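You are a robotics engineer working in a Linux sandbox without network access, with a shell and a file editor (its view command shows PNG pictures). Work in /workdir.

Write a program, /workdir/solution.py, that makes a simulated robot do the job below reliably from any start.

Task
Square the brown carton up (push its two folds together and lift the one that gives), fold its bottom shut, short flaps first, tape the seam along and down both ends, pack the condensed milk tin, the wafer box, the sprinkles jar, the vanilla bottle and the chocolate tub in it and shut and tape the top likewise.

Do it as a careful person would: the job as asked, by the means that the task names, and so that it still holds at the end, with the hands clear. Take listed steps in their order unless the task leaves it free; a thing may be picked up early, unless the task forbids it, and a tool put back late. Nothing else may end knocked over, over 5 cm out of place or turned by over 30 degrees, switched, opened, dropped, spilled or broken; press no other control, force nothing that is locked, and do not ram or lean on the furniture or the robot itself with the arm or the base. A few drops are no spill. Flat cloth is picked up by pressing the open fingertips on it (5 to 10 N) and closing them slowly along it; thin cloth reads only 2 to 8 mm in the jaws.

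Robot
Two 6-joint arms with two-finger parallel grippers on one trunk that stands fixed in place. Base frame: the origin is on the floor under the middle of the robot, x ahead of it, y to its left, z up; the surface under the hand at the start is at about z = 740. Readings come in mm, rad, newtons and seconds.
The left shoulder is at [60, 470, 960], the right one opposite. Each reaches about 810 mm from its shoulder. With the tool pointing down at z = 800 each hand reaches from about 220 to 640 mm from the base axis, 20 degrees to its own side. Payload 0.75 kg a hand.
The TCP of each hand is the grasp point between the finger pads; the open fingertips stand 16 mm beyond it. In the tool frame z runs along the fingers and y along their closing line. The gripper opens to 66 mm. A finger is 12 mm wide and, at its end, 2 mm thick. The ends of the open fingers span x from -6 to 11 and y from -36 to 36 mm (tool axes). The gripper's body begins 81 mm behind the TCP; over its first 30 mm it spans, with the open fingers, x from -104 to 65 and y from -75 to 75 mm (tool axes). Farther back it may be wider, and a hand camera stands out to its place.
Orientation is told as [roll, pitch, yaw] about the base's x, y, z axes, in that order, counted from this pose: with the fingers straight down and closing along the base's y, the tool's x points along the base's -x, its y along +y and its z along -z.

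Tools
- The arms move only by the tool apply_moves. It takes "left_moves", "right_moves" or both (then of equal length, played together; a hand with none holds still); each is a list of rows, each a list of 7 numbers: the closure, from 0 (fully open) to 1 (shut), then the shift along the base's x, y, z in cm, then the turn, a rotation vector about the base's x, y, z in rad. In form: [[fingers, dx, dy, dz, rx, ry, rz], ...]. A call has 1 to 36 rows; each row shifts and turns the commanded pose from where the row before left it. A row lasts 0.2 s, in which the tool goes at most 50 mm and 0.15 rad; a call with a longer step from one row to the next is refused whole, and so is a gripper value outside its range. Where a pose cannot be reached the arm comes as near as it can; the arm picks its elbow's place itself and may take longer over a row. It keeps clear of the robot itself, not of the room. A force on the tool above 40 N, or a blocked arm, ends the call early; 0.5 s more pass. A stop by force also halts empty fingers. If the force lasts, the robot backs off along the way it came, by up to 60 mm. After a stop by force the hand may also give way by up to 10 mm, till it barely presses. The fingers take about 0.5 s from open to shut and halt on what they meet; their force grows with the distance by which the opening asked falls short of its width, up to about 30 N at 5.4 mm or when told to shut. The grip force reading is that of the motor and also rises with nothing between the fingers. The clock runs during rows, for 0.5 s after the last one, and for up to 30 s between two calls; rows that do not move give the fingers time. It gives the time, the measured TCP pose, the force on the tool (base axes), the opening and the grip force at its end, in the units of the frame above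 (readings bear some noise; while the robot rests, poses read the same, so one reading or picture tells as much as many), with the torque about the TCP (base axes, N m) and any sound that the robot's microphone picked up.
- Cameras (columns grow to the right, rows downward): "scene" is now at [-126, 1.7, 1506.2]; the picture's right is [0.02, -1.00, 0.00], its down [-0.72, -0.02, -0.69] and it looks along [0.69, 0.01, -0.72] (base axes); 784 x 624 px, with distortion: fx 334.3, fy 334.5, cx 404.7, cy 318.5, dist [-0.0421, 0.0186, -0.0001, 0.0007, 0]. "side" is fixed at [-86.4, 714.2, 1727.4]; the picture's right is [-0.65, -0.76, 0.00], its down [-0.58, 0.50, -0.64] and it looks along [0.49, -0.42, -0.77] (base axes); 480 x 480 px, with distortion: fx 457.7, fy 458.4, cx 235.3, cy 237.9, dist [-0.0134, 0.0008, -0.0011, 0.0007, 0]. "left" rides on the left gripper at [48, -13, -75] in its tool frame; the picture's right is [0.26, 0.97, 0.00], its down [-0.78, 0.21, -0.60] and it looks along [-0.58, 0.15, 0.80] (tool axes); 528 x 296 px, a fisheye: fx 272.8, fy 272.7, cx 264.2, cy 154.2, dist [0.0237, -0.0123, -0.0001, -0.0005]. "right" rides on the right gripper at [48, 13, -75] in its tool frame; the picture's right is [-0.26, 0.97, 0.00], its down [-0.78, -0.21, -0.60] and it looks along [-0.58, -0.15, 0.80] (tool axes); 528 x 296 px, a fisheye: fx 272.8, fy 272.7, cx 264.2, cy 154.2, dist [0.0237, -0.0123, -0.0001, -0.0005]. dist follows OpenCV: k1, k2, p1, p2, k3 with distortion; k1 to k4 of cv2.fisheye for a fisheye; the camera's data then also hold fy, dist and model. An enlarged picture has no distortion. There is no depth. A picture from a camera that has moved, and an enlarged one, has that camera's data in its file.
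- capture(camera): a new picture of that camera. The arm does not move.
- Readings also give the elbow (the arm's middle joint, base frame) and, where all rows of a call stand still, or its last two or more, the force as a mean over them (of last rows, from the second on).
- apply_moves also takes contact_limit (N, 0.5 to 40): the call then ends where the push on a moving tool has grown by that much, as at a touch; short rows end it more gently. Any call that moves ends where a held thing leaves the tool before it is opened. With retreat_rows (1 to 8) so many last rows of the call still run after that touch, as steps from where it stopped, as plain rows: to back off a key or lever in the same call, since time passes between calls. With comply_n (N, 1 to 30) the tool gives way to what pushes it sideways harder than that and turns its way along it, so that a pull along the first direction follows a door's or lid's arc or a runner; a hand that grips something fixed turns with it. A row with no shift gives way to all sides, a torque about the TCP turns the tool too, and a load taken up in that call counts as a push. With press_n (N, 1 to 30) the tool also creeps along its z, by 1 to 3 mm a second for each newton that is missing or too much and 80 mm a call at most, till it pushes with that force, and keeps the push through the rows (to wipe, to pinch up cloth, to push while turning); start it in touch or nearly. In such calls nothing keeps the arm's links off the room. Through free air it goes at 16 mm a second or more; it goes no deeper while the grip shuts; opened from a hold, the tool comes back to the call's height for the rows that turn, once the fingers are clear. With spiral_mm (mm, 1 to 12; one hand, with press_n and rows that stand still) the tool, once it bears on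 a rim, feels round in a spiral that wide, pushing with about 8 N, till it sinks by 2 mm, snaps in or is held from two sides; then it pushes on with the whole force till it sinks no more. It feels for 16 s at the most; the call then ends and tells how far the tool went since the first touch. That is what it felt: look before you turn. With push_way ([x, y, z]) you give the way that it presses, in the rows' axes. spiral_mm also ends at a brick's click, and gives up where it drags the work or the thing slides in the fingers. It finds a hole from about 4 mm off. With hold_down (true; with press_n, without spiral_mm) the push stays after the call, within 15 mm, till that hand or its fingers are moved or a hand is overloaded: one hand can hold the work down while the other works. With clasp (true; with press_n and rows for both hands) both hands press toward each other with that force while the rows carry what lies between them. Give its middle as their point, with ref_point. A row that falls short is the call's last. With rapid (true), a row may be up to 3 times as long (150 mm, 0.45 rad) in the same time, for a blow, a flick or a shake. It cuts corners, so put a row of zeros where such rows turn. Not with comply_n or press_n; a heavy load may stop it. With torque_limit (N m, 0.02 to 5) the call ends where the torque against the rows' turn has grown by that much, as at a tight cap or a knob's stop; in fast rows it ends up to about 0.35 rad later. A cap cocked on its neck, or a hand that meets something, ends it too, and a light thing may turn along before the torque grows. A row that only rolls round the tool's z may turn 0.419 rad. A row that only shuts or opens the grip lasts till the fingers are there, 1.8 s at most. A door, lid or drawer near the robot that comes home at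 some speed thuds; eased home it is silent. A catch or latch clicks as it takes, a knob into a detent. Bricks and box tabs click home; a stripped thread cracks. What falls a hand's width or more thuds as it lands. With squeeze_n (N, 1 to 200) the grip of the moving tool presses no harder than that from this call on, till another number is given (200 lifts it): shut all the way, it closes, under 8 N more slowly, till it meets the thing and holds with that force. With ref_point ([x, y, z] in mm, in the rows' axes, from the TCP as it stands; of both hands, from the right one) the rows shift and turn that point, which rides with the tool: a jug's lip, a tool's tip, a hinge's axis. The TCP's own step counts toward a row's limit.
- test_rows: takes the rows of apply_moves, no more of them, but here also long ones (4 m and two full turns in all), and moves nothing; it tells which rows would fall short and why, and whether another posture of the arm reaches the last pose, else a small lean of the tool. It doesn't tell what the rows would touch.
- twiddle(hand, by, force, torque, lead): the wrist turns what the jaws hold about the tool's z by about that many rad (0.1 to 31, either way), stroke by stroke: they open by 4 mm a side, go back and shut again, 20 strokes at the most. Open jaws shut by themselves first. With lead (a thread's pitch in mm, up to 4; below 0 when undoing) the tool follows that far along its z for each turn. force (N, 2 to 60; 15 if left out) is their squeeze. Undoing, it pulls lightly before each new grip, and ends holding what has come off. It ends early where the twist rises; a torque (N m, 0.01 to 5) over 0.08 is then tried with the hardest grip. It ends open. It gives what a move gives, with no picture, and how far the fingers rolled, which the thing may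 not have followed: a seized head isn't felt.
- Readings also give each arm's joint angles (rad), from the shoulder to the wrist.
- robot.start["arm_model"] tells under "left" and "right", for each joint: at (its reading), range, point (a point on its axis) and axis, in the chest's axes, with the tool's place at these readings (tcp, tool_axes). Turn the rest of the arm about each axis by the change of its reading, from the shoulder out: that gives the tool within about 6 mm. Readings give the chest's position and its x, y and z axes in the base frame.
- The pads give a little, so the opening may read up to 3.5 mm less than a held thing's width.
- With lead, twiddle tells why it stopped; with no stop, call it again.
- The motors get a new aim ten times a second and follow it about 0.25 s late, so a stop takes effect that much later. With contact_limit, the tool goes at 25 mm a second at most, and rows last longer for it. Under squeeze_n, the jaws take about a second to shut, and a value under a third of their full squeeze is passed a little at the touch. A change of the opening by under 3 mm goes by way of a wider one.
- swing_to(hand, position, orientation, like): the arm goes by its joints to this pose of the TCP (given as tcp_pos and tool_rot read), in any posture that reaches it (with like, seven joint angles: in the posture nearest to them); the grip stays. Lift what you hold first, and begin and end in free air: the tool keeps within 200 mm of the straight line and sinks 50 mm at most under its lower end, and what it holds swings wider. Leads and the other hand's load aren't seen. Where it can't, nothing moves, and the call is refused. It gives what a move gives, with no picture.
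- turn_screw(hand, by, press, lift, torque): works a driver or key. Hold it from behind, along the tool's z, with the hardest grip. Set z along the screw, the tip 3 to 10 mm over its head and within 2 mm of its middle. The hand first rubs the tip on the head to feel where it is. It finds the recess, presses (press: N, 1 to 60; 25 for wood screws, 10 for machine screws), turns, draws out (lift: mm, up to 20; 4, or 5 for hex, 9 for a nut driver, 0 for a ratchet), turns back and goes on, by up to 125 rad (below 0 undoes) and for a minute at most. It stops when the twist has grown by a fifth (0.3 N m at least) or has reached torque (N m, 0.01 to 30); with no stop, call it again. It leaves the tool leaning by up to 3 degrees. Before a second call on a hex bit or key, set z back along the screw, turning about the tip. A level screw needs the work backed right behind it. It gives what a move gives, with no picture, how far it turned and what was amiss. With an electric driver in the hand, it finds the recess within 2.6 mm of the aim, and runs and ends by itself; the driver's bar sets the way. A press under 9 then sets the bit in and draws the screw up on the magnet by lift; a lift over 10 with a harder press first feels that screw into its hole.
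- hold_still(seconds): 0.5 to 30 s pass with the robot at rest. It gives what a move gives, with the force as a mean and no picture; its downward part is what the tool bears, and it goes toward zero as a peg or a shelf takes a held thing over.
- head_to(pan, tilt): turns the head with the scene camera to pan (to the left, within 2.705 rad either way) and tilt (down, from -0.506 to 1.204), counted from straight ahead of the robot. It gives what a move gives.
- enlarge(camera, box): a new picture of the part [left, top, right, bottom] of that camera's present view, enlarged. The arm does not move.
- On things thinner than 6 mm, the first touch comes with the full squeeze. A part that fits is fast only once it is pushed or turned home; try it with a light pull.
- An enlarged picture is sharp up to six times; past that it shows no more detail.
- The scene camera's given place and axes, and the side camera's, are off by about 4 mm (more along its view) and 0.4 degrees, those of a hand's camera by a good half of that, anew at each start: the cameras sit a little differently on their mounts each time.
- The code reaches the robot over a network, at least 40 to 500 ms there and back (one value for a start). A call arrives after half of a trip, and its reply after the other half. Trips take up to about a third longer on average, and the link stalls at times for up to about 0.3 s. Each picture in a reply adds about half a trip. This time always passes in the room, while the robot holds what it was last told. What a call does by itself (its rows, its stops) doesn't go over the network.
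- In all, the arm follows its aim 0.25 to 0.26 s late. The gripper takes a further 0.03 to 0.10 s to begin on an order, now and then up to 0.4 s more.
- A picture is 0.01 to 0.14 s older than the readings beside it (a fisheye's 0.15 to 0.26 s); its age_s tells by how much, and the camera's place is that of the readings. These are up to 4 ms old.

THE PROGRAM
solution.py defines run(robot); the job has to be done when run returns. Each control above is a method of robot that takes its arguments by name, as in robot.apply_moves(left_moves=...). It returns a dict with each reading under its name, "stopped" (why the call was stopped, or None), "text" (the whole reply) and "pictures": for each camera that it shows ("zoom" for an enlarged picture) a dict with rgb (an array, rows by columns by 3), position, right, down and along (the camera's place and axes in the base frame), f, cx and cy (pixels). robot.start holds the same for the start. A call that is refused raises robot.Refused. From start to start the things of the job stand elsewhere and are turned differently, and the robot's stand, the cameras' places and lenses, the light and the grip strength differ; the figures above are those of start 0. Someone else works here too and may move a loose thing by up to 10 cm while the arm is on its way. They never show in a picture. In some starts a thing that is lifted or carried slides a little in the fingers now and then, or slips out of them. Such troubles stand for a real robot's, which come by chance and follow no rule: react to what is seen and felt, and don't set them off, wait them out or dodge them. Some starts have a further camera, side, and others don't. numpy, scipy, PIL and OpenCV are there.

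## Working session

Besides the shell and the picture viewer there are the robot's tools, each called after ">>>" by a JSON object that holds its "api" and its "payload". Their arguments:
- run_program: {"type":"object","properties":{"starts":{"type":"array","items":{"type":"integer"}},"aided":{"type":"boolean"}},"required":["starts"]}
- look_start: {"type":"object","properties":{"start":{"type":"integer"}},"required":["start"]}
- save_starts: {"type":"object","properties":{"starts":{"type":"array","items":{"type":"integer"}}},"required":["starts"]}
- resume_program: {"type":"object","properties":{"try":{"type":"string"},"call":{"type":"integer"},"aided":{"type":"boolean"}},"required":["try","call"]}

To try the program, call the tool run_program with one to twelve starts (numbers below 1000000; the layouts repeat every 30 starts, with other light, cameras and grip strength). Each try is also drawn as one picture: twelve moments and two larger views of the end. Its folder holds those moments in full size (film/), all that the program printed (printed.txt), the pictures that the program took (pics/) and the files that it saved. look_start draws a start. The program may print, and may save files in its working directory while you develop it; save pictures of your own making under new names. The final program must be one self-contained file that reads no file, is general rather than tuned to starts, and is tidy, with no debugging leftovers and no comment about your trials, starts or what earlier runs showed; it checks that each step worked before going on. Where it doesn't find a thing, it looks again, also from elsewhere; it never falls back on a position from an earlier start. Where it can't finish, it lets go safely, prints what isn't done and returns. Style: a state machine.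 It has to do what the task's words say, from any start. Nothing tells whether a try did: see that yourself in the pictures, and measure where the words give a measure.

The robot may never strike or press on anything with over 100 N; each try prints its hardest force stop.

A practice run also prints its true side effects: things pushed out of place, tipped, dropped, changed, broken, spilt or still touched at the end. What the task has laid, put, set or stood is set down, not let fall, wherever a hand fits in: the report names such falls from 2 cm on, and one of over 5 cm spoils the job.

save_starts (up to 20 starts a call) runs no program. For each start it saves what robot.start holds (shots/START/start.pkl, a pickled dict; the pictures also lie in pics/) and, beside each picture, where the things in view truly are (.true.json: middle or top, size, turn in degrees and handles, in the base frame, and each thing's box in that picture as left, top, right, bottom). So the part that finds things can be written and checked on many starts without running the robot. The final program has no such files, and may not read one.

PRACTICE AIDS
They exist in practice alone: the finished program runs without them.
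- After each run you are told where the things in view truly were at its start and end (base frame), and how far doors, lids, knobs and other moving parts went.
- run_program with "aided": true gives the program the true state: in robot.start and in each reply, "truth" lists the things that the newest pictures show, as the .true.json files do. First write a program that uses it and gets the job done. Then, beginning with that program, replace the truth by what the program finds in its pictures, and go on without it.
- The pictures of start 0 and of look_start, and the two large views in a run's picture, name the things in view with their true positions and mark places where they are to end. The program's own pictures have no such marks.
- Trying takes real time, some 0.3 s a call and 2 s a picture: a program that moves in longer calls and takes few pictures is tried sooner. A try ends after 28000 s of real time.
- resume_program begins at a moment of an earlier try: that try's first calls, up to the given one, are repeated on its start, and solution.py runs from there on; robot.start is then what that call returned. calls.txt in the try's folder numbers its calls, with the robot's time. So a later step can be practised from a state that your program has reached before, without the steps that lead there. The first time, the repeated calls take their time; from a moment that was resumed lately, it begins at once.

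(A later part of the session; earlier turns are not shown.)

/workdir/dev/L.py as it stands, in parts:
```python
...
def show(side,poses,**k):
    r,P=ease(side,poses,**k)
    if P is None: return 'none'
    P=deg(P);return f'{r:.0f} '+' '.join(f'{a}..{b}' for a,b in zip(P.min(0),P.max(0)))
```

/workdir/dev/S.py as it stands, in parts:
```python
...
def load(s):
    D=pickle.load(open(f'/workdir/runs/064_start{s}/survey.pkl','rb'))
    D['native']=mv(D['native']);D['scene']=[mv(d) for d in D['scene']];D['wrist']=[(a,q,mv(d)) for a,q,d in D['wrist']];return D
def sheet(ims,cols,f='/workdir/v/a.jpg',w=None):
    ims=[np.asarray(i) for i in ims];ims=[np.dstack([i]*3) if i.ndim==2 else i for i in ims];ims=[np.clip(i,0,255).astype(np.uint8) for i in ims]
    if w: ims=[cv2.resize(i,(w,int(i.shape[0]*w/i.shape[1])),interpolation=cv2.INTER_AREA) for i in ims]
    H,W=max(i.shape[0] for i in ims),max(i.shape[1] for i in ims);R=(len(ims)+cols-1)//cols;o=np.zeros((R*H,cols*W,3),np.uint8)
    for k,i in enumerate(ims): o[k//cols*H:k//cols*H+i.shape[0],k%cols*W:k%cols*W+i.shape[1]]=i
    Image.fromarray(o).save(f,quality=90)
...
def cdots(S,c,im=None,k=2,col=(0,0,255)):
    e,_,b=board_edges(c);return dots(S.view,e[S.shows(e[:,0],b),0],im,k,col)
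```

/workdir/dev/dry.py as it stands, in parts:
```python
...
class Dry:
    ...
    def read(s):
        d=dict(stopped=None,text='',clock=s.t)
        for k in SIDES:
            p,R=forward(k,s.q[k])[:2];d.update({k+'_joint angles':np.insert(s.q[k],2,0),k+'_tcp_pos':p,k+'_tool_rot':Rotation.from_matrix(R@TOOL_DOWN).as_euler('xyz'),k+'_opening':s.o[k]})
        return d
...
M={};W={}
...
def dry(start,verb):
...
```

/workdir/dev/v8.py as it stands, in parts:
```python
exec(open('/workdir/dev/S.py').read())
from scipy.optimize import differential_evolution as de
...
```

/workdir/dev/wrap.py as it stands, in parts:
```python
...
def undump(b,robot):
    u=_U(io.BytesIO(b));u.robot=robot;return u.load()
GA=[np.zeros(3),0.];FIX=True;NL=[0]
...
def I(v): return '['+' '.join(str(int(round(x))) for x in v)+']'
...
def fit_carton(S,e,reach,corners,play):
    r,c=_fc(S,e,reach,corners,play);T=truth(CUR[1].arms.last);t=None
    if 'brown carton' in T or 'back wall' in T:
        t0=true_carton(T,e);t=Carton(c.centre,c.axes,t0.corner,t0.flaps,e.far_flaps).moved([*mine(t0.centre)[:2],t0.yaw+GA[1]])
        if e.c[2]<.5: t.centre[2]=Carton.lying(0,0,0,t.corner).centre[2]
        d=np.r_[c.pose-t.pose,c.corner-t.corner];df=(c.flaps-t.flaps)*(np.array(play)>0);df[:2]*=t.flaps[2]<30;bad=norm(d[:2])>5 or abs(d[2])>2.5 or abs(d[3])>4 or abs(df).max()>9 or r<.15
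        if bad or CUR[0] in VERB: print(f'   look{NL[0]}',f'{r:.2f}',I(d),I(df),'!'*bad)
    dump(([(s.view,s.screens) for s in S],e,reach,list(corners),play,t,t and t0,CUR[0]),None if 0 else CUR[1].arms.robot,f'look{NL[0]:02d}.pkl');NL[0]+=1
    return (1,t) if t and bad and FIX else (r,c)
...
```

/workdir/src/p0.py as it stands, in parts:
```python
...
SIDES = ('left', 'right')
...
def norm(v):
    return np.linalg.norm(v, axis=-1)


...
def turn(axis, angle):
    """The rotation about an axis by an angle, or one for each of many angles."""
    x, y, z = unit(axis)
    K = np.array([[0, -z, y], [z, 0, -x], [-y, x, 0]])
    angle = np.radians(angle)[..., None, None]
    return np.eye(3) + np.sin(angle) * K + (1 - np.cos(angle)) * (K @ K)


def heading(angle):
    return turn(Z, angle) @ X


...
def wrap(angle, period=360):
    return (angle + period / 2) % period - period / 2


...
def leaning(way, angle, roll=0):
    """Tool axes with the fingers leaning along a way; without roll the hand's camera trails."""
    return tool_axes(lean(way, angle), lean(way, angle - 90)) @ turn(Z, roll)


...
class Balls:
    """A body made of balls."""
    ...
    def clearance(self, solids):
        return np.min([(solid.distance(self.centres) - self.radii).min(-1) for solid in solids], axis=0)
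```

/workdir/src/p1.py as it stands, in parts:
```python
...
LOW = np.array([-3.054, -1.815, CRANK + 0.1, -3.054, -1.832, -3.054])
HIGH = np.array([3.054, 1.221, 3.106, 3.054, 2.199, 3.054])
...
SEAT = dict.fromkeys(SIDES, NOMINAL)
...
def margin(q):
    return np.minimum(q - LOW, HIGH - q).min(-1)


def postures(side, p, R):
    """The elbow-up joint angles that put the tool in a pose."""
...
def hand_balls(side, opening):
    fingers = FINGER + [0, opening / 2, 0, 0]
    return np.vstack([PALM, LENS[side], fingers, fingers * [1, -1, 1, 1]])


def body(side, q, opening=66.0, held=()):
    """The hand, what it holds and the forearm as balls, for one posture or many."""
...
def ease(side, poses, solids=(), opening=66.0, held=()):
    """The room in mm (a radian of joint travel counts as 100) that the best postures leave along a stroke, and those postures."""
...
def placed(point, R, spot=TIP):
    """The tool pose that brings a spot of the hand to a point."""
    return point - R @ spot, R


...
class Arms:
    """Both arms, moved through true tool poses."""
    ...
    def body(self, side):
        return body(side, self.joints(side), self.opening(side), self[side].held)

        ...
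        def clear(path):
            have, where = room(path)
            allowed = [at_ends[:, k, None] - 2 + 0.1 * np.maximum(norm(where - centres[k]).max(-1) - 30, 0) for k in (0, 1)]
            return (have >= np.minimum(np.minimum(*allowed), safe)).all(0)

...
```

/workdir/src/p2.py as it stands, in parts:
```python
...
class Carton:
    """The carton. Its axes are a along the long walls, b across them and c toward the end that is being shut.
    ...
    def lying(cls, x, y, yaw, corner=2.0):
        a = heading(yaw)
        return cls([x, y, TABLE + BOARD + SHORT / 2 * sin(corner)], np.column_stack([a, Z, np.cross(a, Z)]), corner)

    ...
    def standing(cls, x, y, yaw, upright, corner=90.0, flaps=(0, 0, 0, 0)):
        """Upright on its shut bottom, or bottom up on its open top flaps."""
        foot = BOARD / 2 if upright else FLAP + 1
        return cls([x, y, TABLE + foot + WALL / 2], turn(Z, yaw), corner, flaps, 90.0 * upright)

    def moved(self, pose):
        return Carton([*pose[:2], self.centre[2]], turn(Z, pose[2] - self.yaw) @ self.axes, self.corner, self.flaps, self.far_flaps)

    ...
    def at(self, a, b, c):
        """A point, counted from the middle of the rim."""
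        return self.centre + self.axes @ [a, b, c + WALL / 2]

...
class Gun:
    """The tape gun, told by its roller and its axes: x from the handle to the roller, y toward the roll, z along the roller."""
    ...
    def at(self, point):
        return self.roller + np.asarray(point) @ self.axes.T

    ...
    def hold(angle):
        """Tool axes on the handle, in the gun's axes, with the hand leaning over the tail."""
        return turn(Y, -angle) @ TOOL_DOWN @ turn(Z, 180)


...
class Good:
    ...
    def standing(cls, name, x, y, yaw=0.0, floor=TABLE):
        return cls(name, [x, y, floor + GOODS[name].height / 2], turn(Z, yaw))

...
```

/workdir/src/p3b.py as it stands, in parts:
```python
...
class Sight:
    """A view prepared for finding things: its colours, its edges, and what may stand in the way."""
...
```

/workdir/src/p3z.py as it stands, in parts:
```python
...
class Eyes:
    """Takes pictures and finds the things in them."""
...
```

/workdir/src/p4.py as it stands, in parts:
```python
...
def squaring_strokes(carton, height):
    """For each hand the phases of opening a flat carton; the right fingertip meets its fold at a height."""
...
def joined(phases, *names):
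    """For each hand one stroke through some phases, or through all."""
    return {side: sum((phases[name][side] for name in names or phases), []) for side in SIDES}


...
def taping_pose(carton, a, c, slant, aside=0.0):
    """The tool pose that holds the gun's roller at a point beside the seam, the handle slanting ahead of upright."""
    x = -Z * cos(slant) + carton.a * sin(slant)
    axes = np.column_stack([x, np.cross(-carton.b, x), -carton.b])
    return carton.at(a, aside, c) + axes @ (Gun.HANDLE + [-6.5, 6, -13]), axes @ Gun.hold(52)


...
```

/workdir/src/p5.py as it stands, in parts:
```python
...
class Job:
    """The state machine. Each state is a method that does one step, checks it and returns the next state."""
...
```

```bash
cd /workdir; cat src/p4.py; cat dev/S.py; cat dev/ed.py; cat dev/par; cat dev/L.py
```

```text
# ---------------------------------------------------------------- strokes

def lying_point(carton, u, v, z):
    """A point over the table, from the middle of a lying carton's lowest wall: u toward its right fold and v toward its top."""
    return (carton.centre + (u - SHORT / 2 * cos(carton.corner)) * carton.a - v * carton.c) * LEVEL + (TABLE + z) * Z


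def squaring_strokes(carton, height):
    """For each hand the phases of opening a flat carton; the right fingertip meets its fold at a height."""
    def left(u, z, tilt=24):
        return placed(lying_point(carton, u, -43, z), tool_axes(lean(carton.a, tilt) - 0.15 * carton.c, -carton.a), TIP_EDGE)

    def right(u, z):
        return placed(lying_point(carton, u, -43, z), tool_axes(lean(-carton.a, 23) - 0.2 * carton.c, carton.a), TIP_EDGE)

    def opened(corner):
        slide, push = np.interp(corner, [40, 85], [0, 60]), np.interp(corner, [10, 28, 50], [14, 5, 1])
        radius, tilt = SHORT - np.interp(corner, [20, 50], [0, 1.5]), np.interp(corner, [40, 90], [24, 45])
        extra = np.interp(corner, [20, 50], [height - 10, 0])
        return (left(slide - LONG / 2 + push - BOARD * sin(corner), 10 * sin(tilt), tilt),
                right(slide + LONG / 2 + radius * cos(corner) - push, BOARD + extra + radius * sin(corner)))

    down = [(left(-111, 70), right(260, 80)), (left(-111, 15), right(260, 20)), (left(-110, 3), right(260, height)), (left(-105, 3), right(254, height))]
    phases = {
        'down': down,
        'push': [(left(-86, 3), right(236, height))] + [opened(corner) for corner in (4, 8, 12)],
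        'lift': [opened(corner) for corner in range(16, 41, 4)],
        'open': [opened(corner) for corner in range(44, 97, 4)],
        'ease': [opened(corner) for corner in range(88, 39, -8)],
        'off': [(left(-85, 70, 30), right(250, 130)), (left(-100, 200, 30), right(275, 200))],
        'lower': [opened(corner) for corner in (32, 24, 16, 8, 2)] + down[::-1],
    }
    return {name: dict(zip(SIDES, map(list, zip(*poses)))) for name, poses in phases.items()}


def joined(phases, *names):
    """For each hand one stroke through some phases, or through all."""
    return {side: sum((phases[name][side] for name in names or phases), []) for side in SIDES}


def standing_strokes(tube, target):
    """For the right hand the ways to pinch an opened carton's upper flap, carry it upright and set it down."""
    def onto(depth, pitch, height):
        R = tool_axes(-tube.c * cos(pitch) - Z * sin(pitch), tube.a) @ turn(Y, -12)
        return placed(tube.flap(BACK, 0, FLAP - depth, height, -5), R)

    pinch = [onto(-4, 48, 60), onto(3, 48, 0), onto(27, 36, -6), onto(45, 20, 0)]
    down = [placed(target.flap(BACK, 0, FLAP - 45, along=-5) + height * Z, turn(target.a, tilt) @ leaning(-target.a, 12))
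            for height, tilt in ((35, 10), (15, 5), (0, 2))]
    (p, R), half = pinch[-1], blend(pinch[-1], down[0], 0.4)
    return pinch, [(p + [20, 0, 130], turn(tube.a, 10) @ R), (half[0] * LEVEL + 1010 * Z, half[1]), down[0]], down[1:]


def finger(point, R, toward):
    """The pose of the open hand that brings to a point the tip of the finger on one side."""
    return (*placed(point, R, [5, np.sign(R[:, 1] @ toward) * 33, 16]), 0)


def flipping_strokes(carton, target):
    """For each hand the ways to clasp the end walls, lift, roll the carton over, set it down and let go."""
    middle, yaw = (carton.centre + target.centre) / 2 * LEVEL + [-15, 50, 950], -65

    def clasp(side, centre, carton_yaw, roll, pitch, push):
        sign = 1 if side == 'left' else -1
        line = heading(carton_yaw if side == 'left' else yaw)
        R = turn(line, roll) @ tool_axes(sign * line, -sign * Z)
        upper = np.sign(R[2, 1]) if pitch else 0
        point = centre - sign * heading(carton_yaw) * (LONG / 2 + BOARD - push) + 33 * abs(upper) * Z
        return (*placed(point, turn(np.cross(Z, sign * line), pitch * (28 if side == 'left' else 45)) @ R, [5, 33 * upper, 16]), 0)

    start, end = carton.centre - 12.5 * Z, target.centre + 12.5 * Z
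    phases = {
        'down': [(start + 110 * Z, carton.yaw, -90, 1, -30), (start, carton.yaw, -90, 1, -20)],
        'clasp': [(start, carton.yaw, -90, 1, 10)],
        'lift': [(start + 50 * Z, (carton.yaw + yaw) / 2, -90, 0.75, 10), (middle, yaw, -90, 0, 10)],
        'roll': [(middle, yaw, roll, 0, 10) for roll in range(-60, 91, 30)],
        'lower': [(end + 90 * Z, (target.yaw + yaw) / 2, 90, 0.75, 10), (end + 25 * Z, target.yaw, 90, 1, 10), (end, target.yaw, 90, 1, 10)],
        'loose': [(end, target.yaw, 90, 1, -20)],
        'off': [(end + 90 * Z, target.yaw, 90, 1, -35)],
    }
    return {name: {side: [clasp(side, *key) for key in keys] for side in SIDES} for name, keys in phases.items()}


def taping_pose(carton, a, c, slant, aside=0.0):
    """The tool pose that holds the gun's roller at a point beside the seam, the handle slanting ahead of upright."""
    x = -Z * cos(slant) + carton.a * sin(slant)
    axes = np.column_stack([x, np.cross(-carton.b, x), -carton.b])
    return carton.at(a, aside, c) + axes @ (Gun.HANDLE + [-6.5, 6, -13]), axes @ Gun.hold(52)


def tip_on_flap(carton, k, R, angle, radius, off, along=0.0):
    return placed(carton.flap(k, angle, radius, off, along), R)


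def flap_axes(carton, k, swivel, tilt, roll):
    return leaning(turn(Z, swivel) @ -carton.wall(k)[1], tilt, roll)


def spreading_strokes(carton, flaps):
    """With shut fingers, from inside the carton, each hand bends a flap outward so far that it stays out of the way."""
    hands = {NEAR: (0, 35, 0), FAR: (0, 18, 90), BACK: (40, 38, 180), FRONT: (0, 18, 90)}
    keys = [(0, 120, -32), (0, 50, -30)] + [(angle, 52, np.interp(angle, [-70, -15], [-2, -16])) for angle in range(-15, -131, -15)]
    keys += [(-130, 52, -2), (-90, 52, -14), (-60, 70, -40)]
    return {side: [tip_on_flap(carton, k, flap_axes(carton, k, *hands[k]), *key, -60 * (k >= BACK)) for key in keys] for side, k in zip(SIDES, flaps)}


def raising_strokes(carton, flaps):
    """With shut fingers, from under its edge, each hand brings a spread flap up."""
    hands, strokes = {NEAR: (0, 40, 0), FAR: (-20, 35, -90), BACK: (40, 40, 180), FRONT: (-10, 35, 0)}, {}
    for side, k in zip(SIDES, flaps):
        rest = carton.flaps[k]
        keys = [(rest, 125, -50), (rest, 110, 20), (rest, 62, 22)]
        keys += [(angle, 60, np.interp(angle, [-60, 0], [16, 3])) for angle in np.linspace(rest + 15, 20, 7)] + [(0, 62, 35), (0, 120, 45)]
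        strokes[side] = [tip_on_flap(carton, k, flap_axes(carton, k, *hands[k]), *key, -60 * (k >= BACK)) for key in keys]
    return strokes


def sliding_strokes(carton, target, solids):
    """The places a flat carton passes on its way to a target, and the stroke of each hand that presses on it and drags it there."""
    def places(bulge):
        return [Carton.lying(*(carton.centre + t * (target.centre - carton.centre) + bulge * sin(180 * t))[:2],
                             carton.yaw + t * (target.yaw - carton.yaw)) for t in np.linspace(0, 1, 5)]

    def room(way):
        return min(solid.distance(outline(place)).min() for solid in solids for place in way[1:-1])

    way = max((places(np.array([x, y, 0])) for x in (0, -20) for y in (0, 15, 30)), key=lambda way: min(room(way), 8))
    spots = {'left': [(u, v, tilt) for tilt in (15, 22, 30, 38) for u, v in ((-60, 0), (-75, -40), (-75, -95))],
             'right': [(u, v, tilt) for tilt in (10, 20) for u, v in ((95, 0), (95, 40), (130, 0))]}
    strokes = {}
    for side in SIDES:
        for u, v, tilt in spots[side]:
            points = [lying_point(place, u, v, 10 if side == 'left' else 13) for place in way]
            R = leaning(points[0] - SHOULDER[side], tilt)
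            R = tool_axes(R[:, 2], -X) if side == 'right' else R
            strokes[side] = [placed(point, R) for point in [points[0] + 100 * Z, points[0] + 18 * Z] + points + [points[-1] + 100 * Z]]
            if ease(side, strokes[side])[0] > 15:
                break
    return way, strokes


def outline(carton):
    """Points all over a flat carton."""
    return np.array([lying_point(carton, u, v, 6) for u in np.linspace(-100, 250, 15) for v in np.linspace(-130, 130, 11)])


# The TCP and the tool axes in a good's own axes, the turn with which the hand comes onto the good, and its opening.
Grip = namedtuple('Grip', 'point axes skew opening tilt')


def manners(good, most):
    """Tilts of the hand and, for a box, turns against its sides that the closing jaws take out; the plainest first."""
    skews = [(0, 0)] if good.kind.radius else list(itertools.product((0, 13, -13, 26, -26), (0, 10, -10)))
    found = [(tilt, *skew) for tilt in (0, 5, 10, 15, 22, 30, 40, 50, 60, 68) if tilt <= most for skew in skews]
    return sorted(found, key=lambda manner: np.abs(manner) @ [1, 1.2, 2.5])


def grips(good, tilt, swivel, cant):
    ways = range(0, 360, 15) if good.kind.radius else (0, 180)
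    for way, roll in itertools.product(ways, (0, 180) if tilt else (0,)):
        axes = leaning(heading(way), tilt, roll)
        point = (good.kind.height / 2 - good.kind.depth) * Z - 3 * axes[:, 0]
        yield Grip(point, axes, turn(Z, swivel) @ turn(X, cant), min(good.kind.width + 22 + abs(swivel) + abs(cant), 66), tilt)


def grip_pose(good, grip):
    return good.centre + good.axes @ grip.point, good.axes @ grip.axes


def taking_stroke(good, grip):
    p, R = grip_pose(good, grip)
    coming = good.axes @ grip.skew @ grip.axes
    return [(p - 50 * coming[:, 2] + 10 * Z, coming), (p, coming), (p + 20 * Z - 3 * coming[:, 2], coming)]


def setting_stroke(good, grip, height=60):
    p, R = grip_pose(good, grip)
    return [(p + height * Z, R), (p + 15 * Z, R), (p, R)]


def held_balls(good, grip):
    """A gripped good as balls in tool axes."""
    kind = good.kind
    radius = kind.radius or kind.half[1]
    centres = np.array([[x * (kind.half[0] - kind.half[1]), 0, z * (kind.height / 2 - radius + 4)] for x in (-1, 1) for z in (-1, 0, 1)])
    return np.column_stack([(centres - grip.point) @ grip.axes, np.full(len(centres), radius + 2)])


def hand_room(side, pose, solids, opening):
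    local = hand_balls(side, opening)
    return Balls(pose[0] + local[:, :3] @ pose[1].T, local[:, 3]).clearance(solids)


def gap(good, solids):
    """The least distance of a standing good's sides from solids."""
    around = heading(np.arange(7.5, 360, 15))
    rim = around * good.kind.radius + np.clip(1.7 * around, -1, 1) * [*good.kind.half, 0]
    points = good.centre + np.vstack([rim, rim + good.kind.height / 2 * Z]) @ good.axes.T
    return min([solid.distance(points).min() for solid in solids], default=np.inf)
exec(open('/workdir/dev/L.py').read())
exec(open('/workdir/dev/wrap.py').read().split('def snap')[0])
def mv(d):
    v=View.__new__(View);v.__dict__.update(d);return v
SS=(1,2,4,8,9,13,15,18,19,21,23,29)
def load(s):
    D=pickle.load(open(f'/workdir/runs/064_start{s}/survey.pkl','rb'))
    D['native']=mv(D['native']);D['scene']=[mv(d) for d in D['scene']];D['wrist']=[(a,q,mv(d)) for a,q,d in D['wrist']];return D
def sheet(ims,cols,f='/workdir/v/a.jpg',w=None):
    ims=[np.asarray(i) for i in ims];ims=[np.dstack([i]*3) if i.ndim==2 else i for i in ims];ims=[np.clip(i,0,255).astype(np.uint8) for i in ims]
    if w: ims=[cv2.resize(i,(w,int(i.shape[0]*w/i.shape[1])),interpolation=cv2.INTER_AREA) for i in ims]
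    H,W=max(i.shape[0] for i in ims),max(i.shape[1] for i in ims);R=(len(ims)+cols-1)//cols;o=np.zeros((R*H,cols*W,3),np.uint8)
    for k,i in enumerate(ims): o[k//cols*H:k//cols*H+i.shape[0],k%cols*W:k%cols*W+i.shape[1]]=i
    Image.fromarray(o).save(f,quality=90)
def loadc(s):
    D=load(s);m,o,se,sh=pickle.load(open(f'/workdir/v/cal{s}.pkl','rb'))
    R=D['native'].axes;SEAT.update(se)
    D['scene']=[v.carried((D['native'].place,R),(D['native'].moved(m['scene']).place,D['native'].moved(m['scene']).axes)) for v in D['scene']]
    D['wrist']=[(a,q+o[a],v.moved(m[a]).carried(forward(a,q,NOMINAL),forward(a,q+o[a]))) for a,q,v in D['wrist']]
    return D
def sights(D):
    rest=[body(s,postures(s,REST[s],TOOL_DOWN)[0]) for s in SIDES]
    return [Sight(v,rest+TRUNK[:1]) for v in D['scene']],[Sight(v,[fingers(a,q,66)]) for a,q,v in D['wrist']]
def fingers(side,q,opening):
    p,R=forward(side,q)[:2];l=hand_balls(side,opening)[len(PALM)+1:];return Balls(p+l[:,:3]@R.T,l[:,3])
def dots(v,P,im=None,k=2,col=(0,255,0)):
    im=cv2.resize(v.rgb,None,fx=k,fy=k,interpolation=cv2.INTER_CUBIC) if im is None else im
    for p in (v.project(P)+.5)*k-.5: cv2.circle(im,tuple(np.clip(p,-99,9999).round().astype(int).tolist()),1,col,-1)
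    return im
def cdots(S,c,im=None,k=2,col=(0,0,255)):
    e,_,b=board_edges(c);return dots(S.view,e[S.shows(e[:,0],b),0],im,k,col)
import glob
def sub(a,b,n=1):
    hit=[f for f in glob.glob('/workdir/src/p*.py') if a in open(f).read()]
    assert len(hit)==1,(hit,a);s=open(hit[0]).read();assert n==0 or s.count(a)==n,(s.count(a),a);open(hit[0],'w').write(s.replace(a,b))
def between(a,b,new):
    hit=[f for f in glob.glob('/workdir/src/p*.py') if a in open(f).read()]
    assert len(hit)==1,(hit,a);s=open(hit[0]).read();assert s.count(a)==1,a;i=s.index(a);j=s.index(b,i+1) if b else len(s);open(hit[0],'w').write(s[:i]+new+s[j:])
#!/bin/bash
export OMP_NUM_THREADS=1; python3 $1 1 2 4 8 9 13 > /tmp/a 2>&1 & python3 $1 15 18 19 21 23 29 >/tmp/b 2>&1; wait; cat /tmp/a /tmp/b | sed 's/\[ */[/g; s/  */ /g' | tail -${2:-40}
import os,sys,glob,json,pickle,time
for _f in sorted(glob.glob('/workdir/src/p*.py')): exec(compile(open(_f).read(),_f,'exec'))
from PIL import Image
np.set_printoptions(precision=1,suppress=True,linewidth=200)
def deg(q): return np.degrees(q).round().astype(int)
def show(side,poses,**k):
    r,P=ease(side,poses,**k)
    if P is None: return 'none'
    P=deg(P);return f'{r:.0f} '+' '.join(f'{a}..{b}' for a,b in zip(P.min(0),P.max(0)))
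```

```bash
cd /workdir; sed -i "s/'!'\*bad)/'!'*int(bad))/" dev/wrap.py
python3 - <<'E'
s=open('/workdir/dev/mk').read()
s=s.replace("r=glob.glob(f'/workdir/runs/{int(sys.argv[2]):03d}_*')[0]","a=sys.argv[2].split('_');r=glob.glob(f'/workdir/runs/{int(a[0]):03d}_'+(f'start{a[1]}' if a[1:] else '*'))[0]")
open('/workdir/dev/mk','w').write(s)
s=open('/workdir/dev/S.py').read()
s=s.replace("exec(open('/workdir/dev/wrap.py').read().split('def snap')[0])","exec(open('/workdir/dev/wrap.py').read().split('_sv=Eyes')[0])")
s+='''
def rdir(a):
    a=str(a).split('_');return glob.glob(f'/workdir/runs/{int(a[0]):03d}_'+(f'start{a[1]}' if a[1:] else '*'))[0]
def mark(r,k):
    J,name,se,GA[:]=undump(open(sorted(glob.glob(rdir(r)+'/m[0-9]*.pkl'))[k],'rb').read(),None);SEAT.update(se);return J
def looks(r): return [undump(open(f,'rb').read(),None) for f in sorted(glob.glob(rdir(r)+'/look*.pkl'))]
'''
open('/workdir/dev/S.py','w').write(s)
E
ls runs/065_start0 runs/065_start0/pics | head -100 | tr '\n' ' '; cat dev/m.py; for n in 0 1 19 18; do ls runs/065_start$n/pics/*.png | tail -2 | head -1; done > /tmp/l; python3 dev/m.py 2 600 $(cat /tmp/l)
```

```text
runs/065_start0: a00_fail.jpg calls.txt film film.png look00.pkl look01.pkl look02.pkl look03.pkl look04.pkl look05.pkl look06.pkl look07.pkl look08.pkl look09.pkl look10.pkl look11.pkl look12.pkl m00_survey_0.0.pkl m01_make_room_85.6.pkl m02_make_room_140.9.pkl m03_slide_145.0.pkl m04_slide_160.3.pkl m05_square_160.3.pkl m06_slide_173.5.pkl m07_slide_185.3.pkl m08_square_185.3.pkl m09_stand_207.3.pkl m10_fold_first_flap_226.4.pkl m11_fold_second_flap_242.0.pkl m12_fold_short_flaps_252.6.pkl m13_fold_long_flaps_263.3.pkl m14_take_gun_282.6.pkl pics printed.txt solution.py  runs/065_start0/pics: 000_left.json 000_left.png 000_right.json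 000_right.png 000_scene.json 000_scene.png 000_side.json 000_side.png 007_scene.json 007_scene.png 011_left.json 011_left.png 014_left.json 014_left.png 018_left.json 018_left.png 021_left.json 021_left.png 025_left.json 025_left.png 028_left.json 028_left.png 032_left.json 032_left.png 035_left.json 035_left.png 041_right.json 041_right.png 044_right.json 044_right.png 048_right.json 048_right.png 051_right.json 051_right.png 055_right.json 055_right.png 058_right.json 058_right.png 062_right.json 062_right.png 065_right.json 065_right.png 068_zoom.json 068_zoom.png 069_zoom.json 069_zoom.png 070_zoom.json 070_zoom.png 071_zoom.json 071_zoom.png 072_zoom.json 072_zoom.png 074_zoom.json 074_zoom.png 077_left.json 077_left.png 091_zoom.json 091_zoom.png 092_zoom.json 092_zoom.png 101_zoom.json 101_zoom.png #!/usr/bin/env python3
# usage: m.py cols width files...  -> v/a.jpg
import sys,numpy as np,cv2,os
cols=int(sys.argv[1]);W=int(sys.argv[2]);fs=sys.argv[3:]
ims=[]
for f in fs:
    im=cv2.imread(f)
    if im is None: print('missing',f); continue
    im=cv2.resize(im,(W,int(im.shape[0]*W/im.shape[1])),interpolation=cv2.INTER_AREA if W<im.shape[1] else cv2.INTER_CUBIC)
    lab=os.path.basename(f)[:-4]
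    if len({os.path.dirname(g) for g in fs})>1: lab=os.path.basename(os.path.dirname(f)).split('start')[-1]+' '+lab
    cv2.putText(im,lab,(4,14),0,.5,(0,0,0),3);cv2.putText(im,lab,(4,14),0,.5,(0,255,255),1)
    ims.append(im)
rows=[]
for i in range(0,len(ims),cols):
    r=ims[i:i+cols];H=max(x.shape[0] for x in r)
    row=np.zeros((H,W*cols,3),np.uint8)
    for j,x in enumerate(r): row[:x.shape[0],j*W:(j+1)*W]=x
    rows.append(row)
cv2.imwrite(os.environ.get('O','/workdir/v/a.jpg'),np.vstack(rows),[1,90])
```

```bash
cd /workdir; cat dev/dry.py; cat src/p0.py | sed -n 1,140p; grep -n "def \|^class " src/p3.py
```

```text
exec(open('/workdir/dev/S.py').read())
GIVE*=0;DRAG*=0;DRAG_BY_LOAD*=0
class Dry:
    class Refused(Exception):pass
    def __init__(s):
        s.q={k:postures(k,REST[k]+50,TOOL_DOWN)[0] for k in SIDES};s.o={k:66 for k in SIDES};s.t=0;s.start=s.read()
    def read(s):
        d=dict(stopped=None,text='',clock=s.t)
        for k in SIDES:
            p,R=forward(k,s.q[k])[:2];d.update({k+'_joint angles':np.insert(s.q[k],2,0),k+'_tcp_pos':p,k+'_tool_rot':Rotation.from_matrix(R@TOOL_DOWN).as_euler('xyz'),k+'_opening':s.o[k]})
        return d
    def swing_to(s,hand,position,orientation,like): s.q[hand]=np.delete(like,2);return s.read()
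M={};W={}
def play(A,frames,rest=0,**o):
    r=A.robot;r.t+=.2*(len(frames)+rest)+.8
    for f in frames:
        for k,(q,g) in f.items():
            M['jump']=min(M.get('jump',0),-np.degrees(np.abs(q-r.q[k]).max()));r.q[k]=A[k].q=q;A[k].grip=g;r.o[k]=66*(1-g)
            if g==1:
                p=forward(k,q)[0]
                for x in J.goods.values():
                    if norm(x.centre-p)<40: A[k].w=x.kind.width
                if J.gun and norm(J.gun.at(Gun.HANDLE)-p)<9: A[k].w=22
                r.o[k]=getattr(A[k],'w',0)
            else: A[k].w=0
        b={k:body(k,r.q[k],r.o[k],A[k].held) for k in SIDES}
        v=dict(hands=b['left'].clearance([b['right']]),trunk=min(x.clearance(TRUNK) for x in b.values()),lim=min(np.degrees(margin(q)) for q in r.q.values()))
        if J.goods and NAME not in('pack','make_room'): v['goods']=min(x.clearance([g.solid() for g in J.goods.values()]) for x in b.values())
        if J.carton: v['room']=min(x.clearance([J.eyes.room]) for x in b.values())
        if sys._getframe(1).f_code.co_name=='move': v['sing']=min(np.degrees(abs(r.q[k][4])) for k in f)
        for k in v:
            if v[k]<M.get(k,999): M[k]=v[k];W[k]=f"{sys._getframe(2).f_lineno}:{[id(x) for x in frames].index(id(f))}/{len(frames)}"
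    A.last=r.read()
    if NAME=='square' and 'push' in open('/workdir/src/p5.py').readlines()[sys._getframe(2).f_lineno-1]: A.last['right_joint angles'][0]-=.06
Arms.play=play
def dry(start,verb):
    global J,NAME
    def sv(s,shots): s.room=pickle.load(open(f'/workdir/v/room{start}.pkl','rb'));return pickle.load(open(f'/workdir/v/f{start}.pkl','rb'))
    Eyes.survey=sv;Eyes.aim=Eyes.shot=lambda *a:0;Eyes.carton=lambda s,e,*a:e;Eyes.goods=Eyes.gun=lambda s,g,*a:g;Eyes.at_hand=lambda s,a,g:g
    J=Job(Dry());state=J.survey;out=[];T0=time.time()
    globals()['print']=lambda *a,**k:out.append(f'{a[1][0]}-{a[2].split()[-1]}{a[3]}') if 'take' in a[0] else 0
    try:
      for _ in range(46):
        if not state: break
        NAME=state.__name__;M.clear();t0=time.time();state=state()
        w=[f'{k}{v:.0f}'+f'@{W.get(k)}'*verb for k,v in M.items() if (v<(12 if k!='jump' else -20) if verb else k in('room','goods','trunk') and v<3)]
        if w or verb: out.append(NAME+(f' t{J.arms.robot.t:.0f} cpu{time.time()-t0:.0f} '*verb)+'('+' '.join(w)+')'+'\n'*verb)
        if NAME=='flip': out.append('|')
    except Trouble as e: out.append(f'FAIL {NAME} {e}')
    del globals()['print'];print(start,*out,f't{J.arms.robot.t:.0f} cpu{time.time()-T0:.0f}',flush=True)
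if __name__=='__main__':
    for s in sys.argv[1:]: dry(int(s),len(sys.argv)==2)
"""Set up a flat carton, tape its bottom, pack five goods in it and tape its top.

Lengths are in mm and forces in N. Angles are in degrees, except those of the joints, which are in rad.
"""
import copy
import itertools
from collections import namedtuple

import cv2
import numpy as np
from scipy import ndimage
from scipy.optimize import least_squares
from scipy.sparse.csgraph import dijkstra
from scipy.spatial.transform import Rotation

X, Y, Z = np.eye(3)
LEVEL = np.array([1.0, 1.0, 0.0])
TABLE = 740.0
SIDES = ('left', 'right')
OTHER = {'left': 'right', 'right': 'left'}
TOOL_DOWN = np.diag([-1.0, 1.0, -1.0])


class Trouble(Exception):
    """A step cannot be done as planned."""


# ---------------------------------------------------------------- geometry

def norm(v):
    return np.linalg.norm(v, axis=-1)


def unit(v):
    v = np.asarray(v, float)
    return v / norm(v)[..., None]


def turn(axis, angle):
    """The rotation about an axis by an angle, or one for each of many angles."""
    x, y, z = unit(axis)
    K = np.array([[0, -z, y], [z, 0, -x], [-y, x, 0]])
    angle = np.radians(angle)[..., None, None]
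    return np.eye(3) + np.sin(angle) * K + (1 - np.cos(angle)) * (K @ K)


def heading(angle):
    return turn(Z, angle) @ X


def bearing(v):
    return np.degrees(np.arctan2(v[1], v[0]))


def wrap(angle, period=360):
    return (angle + period / 2) % period - period / 2


def cos(angle):
    return np.cos(np.radians(angle))


def sin(angle):
    return np.sin(np.radians(angle))


def rotvec(R):
    return Rotation.from_matrix(R).as_rotvec()


def rotation(vector):
    return cv2.Rodrigues(np.asarray(vector, float))[0]


def lean(way, angle):
    """The direction that points down, leaning by an angle along a level way."""
    return unit(way * LEVEL) * sin(angle) - Z * cos(angle)


def tool_axes(z, x):
    z = unit(z)
    x = unit(x - z * (x @ z))
    return np.column_stack([x, np.cross(z, x), z])


def leaning(way, angle, roll=0):
    """Tool axes with the fingers leaning along a way; without roll the hand's camera trails."""
    return tool_axes(lean(way, angle), lean(way, angle - 90)) @ turn(Z, roll)


def blend(a, b, t):
    return a[0] + (b[0] - a[0]) * t, rotation(rotvec(b[1] @ a[1].T) * t) @ a[1]


def count(a, b, shift, angle):
    """Into how many steps the way from pose a to pose b must be cut."""
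    return int(max(norm(b[0] - a[0]) / shift, np.degrees(norm(rotvec(b[1] @ a[1].T))) / angle)) + 1


class Solid:
    """A box, rounded about its third axis by a radius."""

    def __init__(self, centre, half, axes=None, radius=0.0):
        self.centre, self.half = np.array(centre, float), np.array(half, float)
        self.axes, self.radius = np.eye(3) if axes is None else axes, radius

    def distance(self, P):
        d = np.abs((P - self.centre) @ self.axes) - self.half
        x, y, z = d[..., 0], d[..., 1], d[..., 2]
        flat = np.hypot(np.maximum(x, 0), np.maximum(y, 0)) + np.minimum(np.maximum(x, y), 0) - self.radius
        return np.hypot(np.maximum(flat, 0), np.maximum(z, 0)) + np.minimum(np.maximum(flat, z), 0)

    def hides(self, eye, P):
        half = self.half + 0.9 * self.radius * LEVEL - 0.3
        start, rays = (eye - self.centre) @ self.axes, (P - eye) @ self.axes + 1e-9
        one, two = (-half - start) / rays, (half - start) / rays
        enter, leave = np.minimum(one, two).max(-1), np.maximum(one, two).min(-1)
        return (enter < np.minimum(leave, 1)) & (leave > 0)


class Balls:
    """A body made of balls."""

    def __init__(self, centres, radii):
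        self.centres, self.radii = centres, radii

    def distance(self, P):
        square = (P * P).sum(-1)[..., None] - 2 * P @ self.centres.T + (self.centres ** 2).sum(-1)
        return (np.sqrt(np.maximum(square, 0)) - self.radii).min(-1)

    def hides(self, eye, P):
        offsets = self.centres - eye
        along = unit(P - eye) @ offsets.T
        return ((norm(offsets) ** 2 - along ** 2 < (self.radii + 2) ** 2) & (along > 0) & (along < norm(P - eye)[..., None])).any(-1)

    def clearance(self, solids):
        return np.min([(solid.distance(self.centres) - self.radii).min(-1) for solid in solids], axis=0)
8:def blur(image, sigma):
12:class View:
15:    def __init__(self, picture):
27:    def moved(self, step):
33:    def carried(self, old, new):
39:    def project(self, P):
47:    def on_level(self, pixels, z):
57:    def read(image, pixels):
62:    def sample(self, image, P):
67:    def scale(self, point):
72:def grain(rgb):
79:class TableMap:
82:    def __init__(self, views, surface):
92:    def matches(self, view, reach, half):
112:    def landmarks(self, view):
128:def calibrate(scene, shots):
132:    def parts(x):
137:    def misses(x):
```

```bash
cd /workdir; python3 dev/m.py 4 400 runs/065_start{0,1,19,9,4,8,15,18}/a00_fail.jpg
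```

```text
(no output)
```

View /workdir/v/a.jpg

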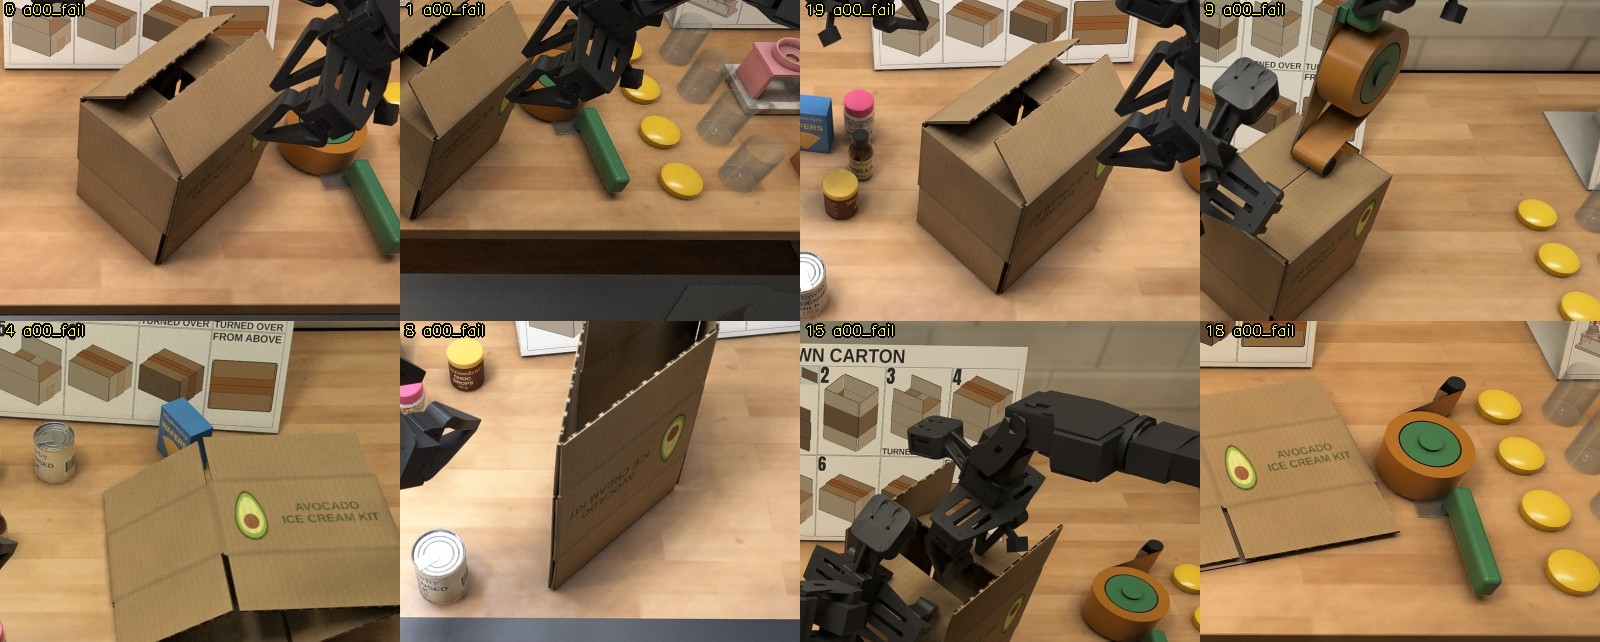

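```bash
cd /workdir; cat > dev/lk.py <<'E'
exec(open('/workdir/dev/S.py').read())
# lk.py run [all]: refit all looks of a run
ims=[];N=0;ALL=[]
for d in sorted(sum([glob.glob(f'/workdir/runs/{int(r):03d}_*') for r in sys.argv[1].split(',')],[])):
    for f in sorted(glob.glob(d+'/look*.pkl')):
        S,e,reach,cs_,play,t,t0,name=undump(open(f,'rb').read(),None)
        if not t or len(sys.argv)>2 and not any(name.startswith(a) for a in sys.argv[2].split(',')): continue
        S=[Sight(*s) for s in S];r,c=fit_carton(S,e,reach,cs_,play);N+=1
        dd=np.r_[c.pose-t.pose,c.corner-t.corner];df=(c.flaps-t.flaps)*(np.array(play)>0);df[:2]*=t.flaps[2]<30
        bad=norm(dd[:2])>4 or abs(dd[2])>2 or abs(dd[3])>4 or abs(df).max()>8 or r<.2;ALL.append((name,r))
        if bad:
            print(d.split('/')[-1],f[-6:-4],name,f'{r:.2f}',I(dd),I(df),'exp',I(e.pose-t.pose),I(t.flaps),f't{t0.tilt:.0f}')
            ims.append(cdots(S[0],c,cdots(S[0],t,None,1,(0,255,0)),1,(255,0,0)))
print(N,{n:'%.2f..%.2f'%(min(r for m,r in ALL if m==n),max(r for m,r in ALL if m==n)) for n in dict(ALL)})
if ims: sheet(ims[:8],min(len(ims),4),w=400 if len(ims)>3 else 520)
E
python3 dev/lk.py 65; cat runs/065_start18/calls.txt | tail -8 | cut -c1-150
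```

```text
065_start1 00 make_room 0.35 [2 -1 2 0] [0 0 0 0] exp [-1 1 2] [0 0 0 0] t0
74 {'make_room': '0.34..0.46', 'slide': '0.31..0.45', 'square': '0.31..0.41', 'stand': '0.26..0.37', 'fold_first_flap': '0.28..0.39', 'fold_second_flap': '0.30..0.39', 'fold_short_flaps': '0.28..0.43', 'fold_long_flaps': '0.25..0.39', 'tape': '0.40..0.40'}
55 75.3 s capture
56 80.0 s apply_moves
57 80.0 s enlarge
58 80.2 s enlarge
59 80.3 s enlarge
60 80.4 s enlarge
61 109.4 s enlarge
62 109.7 s enlarge
```

View /workdir/v/a.jpg

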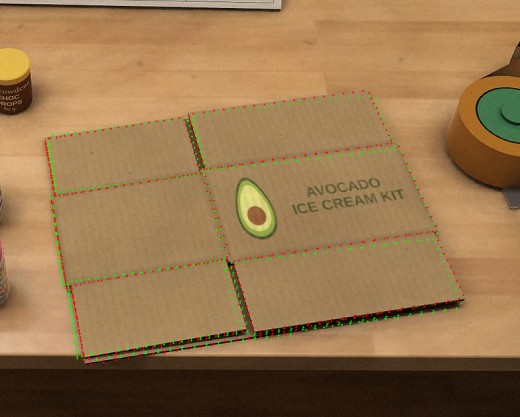

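```bash
cd /workdir; cat > dev/fm.py <<'E'
__name__='x';exec(open('/workdir/dev/dry.py').read())
_p=print
def trial(name,carton,**kw):
    global J,NAME
    Eyes.aim=Eyes.shot=lambda *a:0;Eyes.carton=lambda s,e,*a:e;Eyes.goods=Eyes.gun=Eyes.gun_at_hand=lambda s,g,*a:g
    J=Job(Dry());J.carton=carton;J.gun=Gun(600,-480,0);J.place=405,-170;J.__dict__.update(kw)
    class R:
        solids=lambda s:[];distance=lambda s,P:np.full(P.shape[:-1],500.)
    J.eyes.room=R();globals()['print']=lambda *a,**k:0;M.clear()
    try:
        for NAME in name.split(): getattr(J,NAME)()
    except Trouble as e:
        tb=e.__traceback__
        while 'p5' not in tb.tb_frame.f_code.co_filename: tb=tb.tb_next
        return f'!{tb.tb_lineno}'
    finally: del globals()['print']
    return f"{M['lim']:.0f}"
Arms.route=lambda A,side,a,b,*k:[a,b]
Arms.travel=lambda A,side,q,*a,**k:A.play([{side:(q,0)}])
if 'stand' in sys.argv:
  for yaw in (-98,-92,-86):
    for x in (430,440,450,460): _p(yaw,x,*[trial('stand',Carton.lying(x,y,yaw,37),place=(405,max(y-38,-170))).rjust(5) for y in range(-250,-100,20)])
if 'box' in sys.argv:
  for yaw in (-51,-46,-41):
    for x in (385,400,415,430): _p(yaw,x,*[trial('fold_short_flaps fold_long_flaps tape tape_seam',Carton.standing(x,y,yaw,up,88,(50,70,0,0))).rjust(5) for up in (0,1) for y in range(-190,-120,20)])
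E
python3 dev/fm.py stand > /tmp/a & python3 dev/fm.py box > /tmp/b; wait; cat /tmp/a /tmp/b
```

```text
-98 430    22    23    23    23    23    23    23    23
-98 440    23    23    23    23    23    23    23    23
-98 450    23    23    23    23    23    23    23    23
-98 460    23    23    23    23    23    23    23    23
-92 430    17    21    23    23    23    23    23    23
-92 440  !189    22    23    23    23    23    23    23
-92 450  !189    23    23    23    23    23    23    23
-92 460  !189  !189    23    23    23    23    23    23
-86 430  !189  !189  !189  !189  !189    23    23    23
-86 440  !189  !189  !189  !189  !189  !189    23    23
-86 450  !189  !189  !189  !189  !189  !189    23    23
-86 460  !189  !189  !189  !189  !189  !189    23    23
-51 385  !327    14    19  !332     4    10    14    13
-51 400  !327     3    16  !332  !327     6    11    13
-51 415  !327  !327     9  !332  !327  !328     7    12
-51 430  !327  !327  !327  !332  !327  !327     2     8
-46 385    15    20    23    23    10    15    18    21
-46 400     7    17    21    23     7    12    16    19
-46 415  !327    13    18    22     2     9    13    17
-46 430  !327  !327    14    19  !327     4    10    14
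-41 385    20    23    23    23    15    19    21    21
-41 400    16    18    19    19    12    16    17    17
-41 415  !312  !312  !312  !312     9    11    11    12
-41 430  !312  !312  !312  !312  !312  !312  !312  !312
```

```bash
cd /workdir; cat > dev/t1.py <<'E'
exec(open('dev/S.py').read())
for x,y,yaw in ((415,-170,-41),(430,-170,-38),(405,-170,-46),(400,-130,-52),(400,-110,-46)):
  for up in (0,1):
    box=Carton.standing(x,y,yaw,up)
    print(x,y,yaw,up,[ (lambda Q:(int(np.degrees(margin(Q[0]))),int(np.minimum(Q[0]-LOW,HIGH-Q[0]).argmin())) if Q else None)(sorted(postures('right',*taping_pose(box,*k)),key=lambda q:-margin(q))) for k in ((150,30,0),(135,-48,-42),(100,-4,-42),(118,0,-40),(116,22,-28),(0,3,0),(-97,22,10),(-124,18,45),(-100,-55,58),(-150,-56,32),(-150,60,20))])
box=Carton.standing(420,-175,-46,0)
hb=np.column_stack([(Gun.BALLS[:, :3] - Gun.HANDLE) @ Gun.hold(52), Gun.BALLS[:, 3]])
path=ease('right',[taping_pose(box,*k) for k in ((30,3,-6),(-95,3,3),(-97,22,10),(-124,18,45),(-97,-52,58),(-150,-56,32),(-150,60,20))])[1]
B=body('right',path,22,[hb])
for sw in (-50,-42,-35,-25):
  for tilt in (55,63,70):
    R=leaning(turn(Z,sw)@box.a,tilt);p=placed(box.at(-10,55,5),R);l=hand_balls('left',0)
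    print(sw,tilt,show('left',[placed(box.at(-10,55,30),R),p])[:3],B.clearance([Balls(p[0]+l[:,:3]@R.T,l[:,3])]).min().round(),end=' | ')
  print()
E
python3 dev/t1.py; cat >> dev/fm.py <<'E'
if 'square' in sys.argv:
  for yaw in (-100,-96,-92):
    for x in (425,440,455): _p(yaw,x,*['/'.join(f"{ease(s,joined(squaring_strokes(Carton.lying(x,y,yaw),9),'down','push','lift','open','off')[s])[0]:.0f}" for s in SIDES).rjust(8) for y in range(-260,-100,20)])
E
python3 dev/fm.py square; python3 - <<'E'
import json,glob
o=[]
for s in range(30):
    T={t['name']:t for t in json.load(open(glob.glob(f'/workdir/shots/{s}/pics/*scene*.true.json')[0]))};g=T['green tape gun'];o.append((round(g['centre'][1]),round(g['centre'][0]),round(g['yaw'])))
print(sorted(o))
E
```

```text
415 -170 -41 0 [(39, 2), None, (16, 2), None, (16, 2), (66, 2), (64, 4), (44, 4), (43, 1), (57, 1), (48, 4)]
415 -170 -41 1 [(54, 1), (10, 1), (22, 1), (20, 1), (34, 1), (67, 1), (71, 1), (51, 1), (37, 1), (53, 1), (61, 4)]
430 -170 -38 0 [(27, 2), None, None, None, None, (62, 2), (64, 2), (48, 4), (47, 1), (60, 1), (51, 4)]
430 -170 -38 1 [(48, 2), None, (2, 2), None, (19, 2), (64, 1), (70, 1), (54, 1), (40, 1), (56, 1), (64, 4)]
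405 -170 -46 0 [(49, 2), (26, 1), (34, 1), (32, 1), (37, 2), (68, 4), (61, 4), (38, 4), (37, 1), (52, 1), (43, 2)]
405 -170 -46 1 [(60, 1), (23, 1), (32, 1), (31, 1), (43, 1), (70, 1), (69, 1), (45, 1), (32, 1), (49, 1), (56, 4)]
400 -130 -52 0 [(54, 2), (37, 1), (44, 1), (43, 1), (50, 4), (66, 2), (50, 2), None, (18, 1), (36, 2), (10, 2)]
400 -130 -52 1 [(64, 1), (32, 1), (40, 1), (40, 1), (50, 1), (67, 1), (60, 1), (27, 1), (15, 1), (35, 1), (40, 2)]
400 -110 -46 0 [(45, 2), (29, 1), (36, 1), (34, 1), (38, 2), (61, 2), (50, 2), (16, 2), (23, 1), (39, 1), (16, 2)]
400 -110 -46 1 [(58, 1), (25, 1), (33, 1), (32, 1), (43, 1), (64, 1), (60, 1), (31, 1), (19, 1), (37, 1), (43, 2)]
-50 55 3 4 -3.0 | -50 63 23  3.0 | -50 70 24  6.0 | 
-42 55 29  -12.0 | -42 63 33  -10.0 | -42 70 34  -9.0 | 
-35 55 36  -20.0 | -35 63 40  -20.0 | -35 70 40  -20.0 | 
-25 55 36  -35.0 | -25 63 21  -32.0 | -25 70 20  -33.0 | 
-100 425     9/17    15/17    21/17    26/17    30/15    34/12     37/9     37/6
-100 440     4/25    12/23    18/20    23/18    27/15    31/13    35/10     38/7
-100 455  -inf/26     7/24    14/21    19/19    24/16    28/13    32/11     35/9
-96 425    13/24    19/25    24/24    29/21    30/19    30/16    30/14    29/11
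-96 440     9/30    16/27    21/25    26/22    30/20    33/17    33/15    32/13
-96 455     4/31    12/29    18/26    23/23    27/21    31/19    35/16    35/14
-92 425    15/30    21/31    23/28    23/26    22/23    22/21    22/19    22/16
-92 440    12/35    19/32    24/30    25/27    25/25    25/22    25/20    25/18
-92 455     8/36    15/34    21/31    26/29    28/26    28/24    28/22    27/20Traceback (most recent call last):
  File "<stdin>", line 4, in <module>
TypeError: string indices must be integers, not 'str'
```

```bash
cd /workdir; cat > dev/t1.py <<'E'
exec(open('dev/S.py').read())
rng=np.random.default_rng(0);R={}
for r in ('65_0','65_9'):
  for S,e,reach,cs_,play,t,t0,name in looks(r):
    S=[Sight(*s) for s in S];a=fit_carton(S,e,reach,cs_,play)[0]
    R.setdefault(name,[]).append((a,max(fit_carton(S,e.moved(e.pose+(reach+rng.uniform(15,50))*heading(e.yaw+90*k+rng.uniform(-15,15))),reach,cs_,play)[0] for k in range(4))))
for n,v in R.items(): print(n,*['%.2f/%.2f'%x for x in v])
E
python3 dev/t1.py
```

```text
make_room 0.37/0.37 0.37/0.23 0.39/0.39 0.39/0.28 0.38/0.28 0.39/0.20
slide 0.38/0.27 0.36/0.22 0.42/0.23 0.42/0.40
square 0.37/0.21 0.35/0.35 0.39/0.32
stand 0.33/0.33 0.37/0.34
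fold_first_flap 0.32/0.25 0.37/0.23
fold_second_flap 0.32/0.31 0.38/0.23
fold_short_flaps 0.36/0.16 0.36/0.26 0.38/0.19 0.39/0.39
fold_long_flaps 0.33/0.32 0.34/0.30 0.39/0.15 0.38/0.38
tape 0.40/0.21
```

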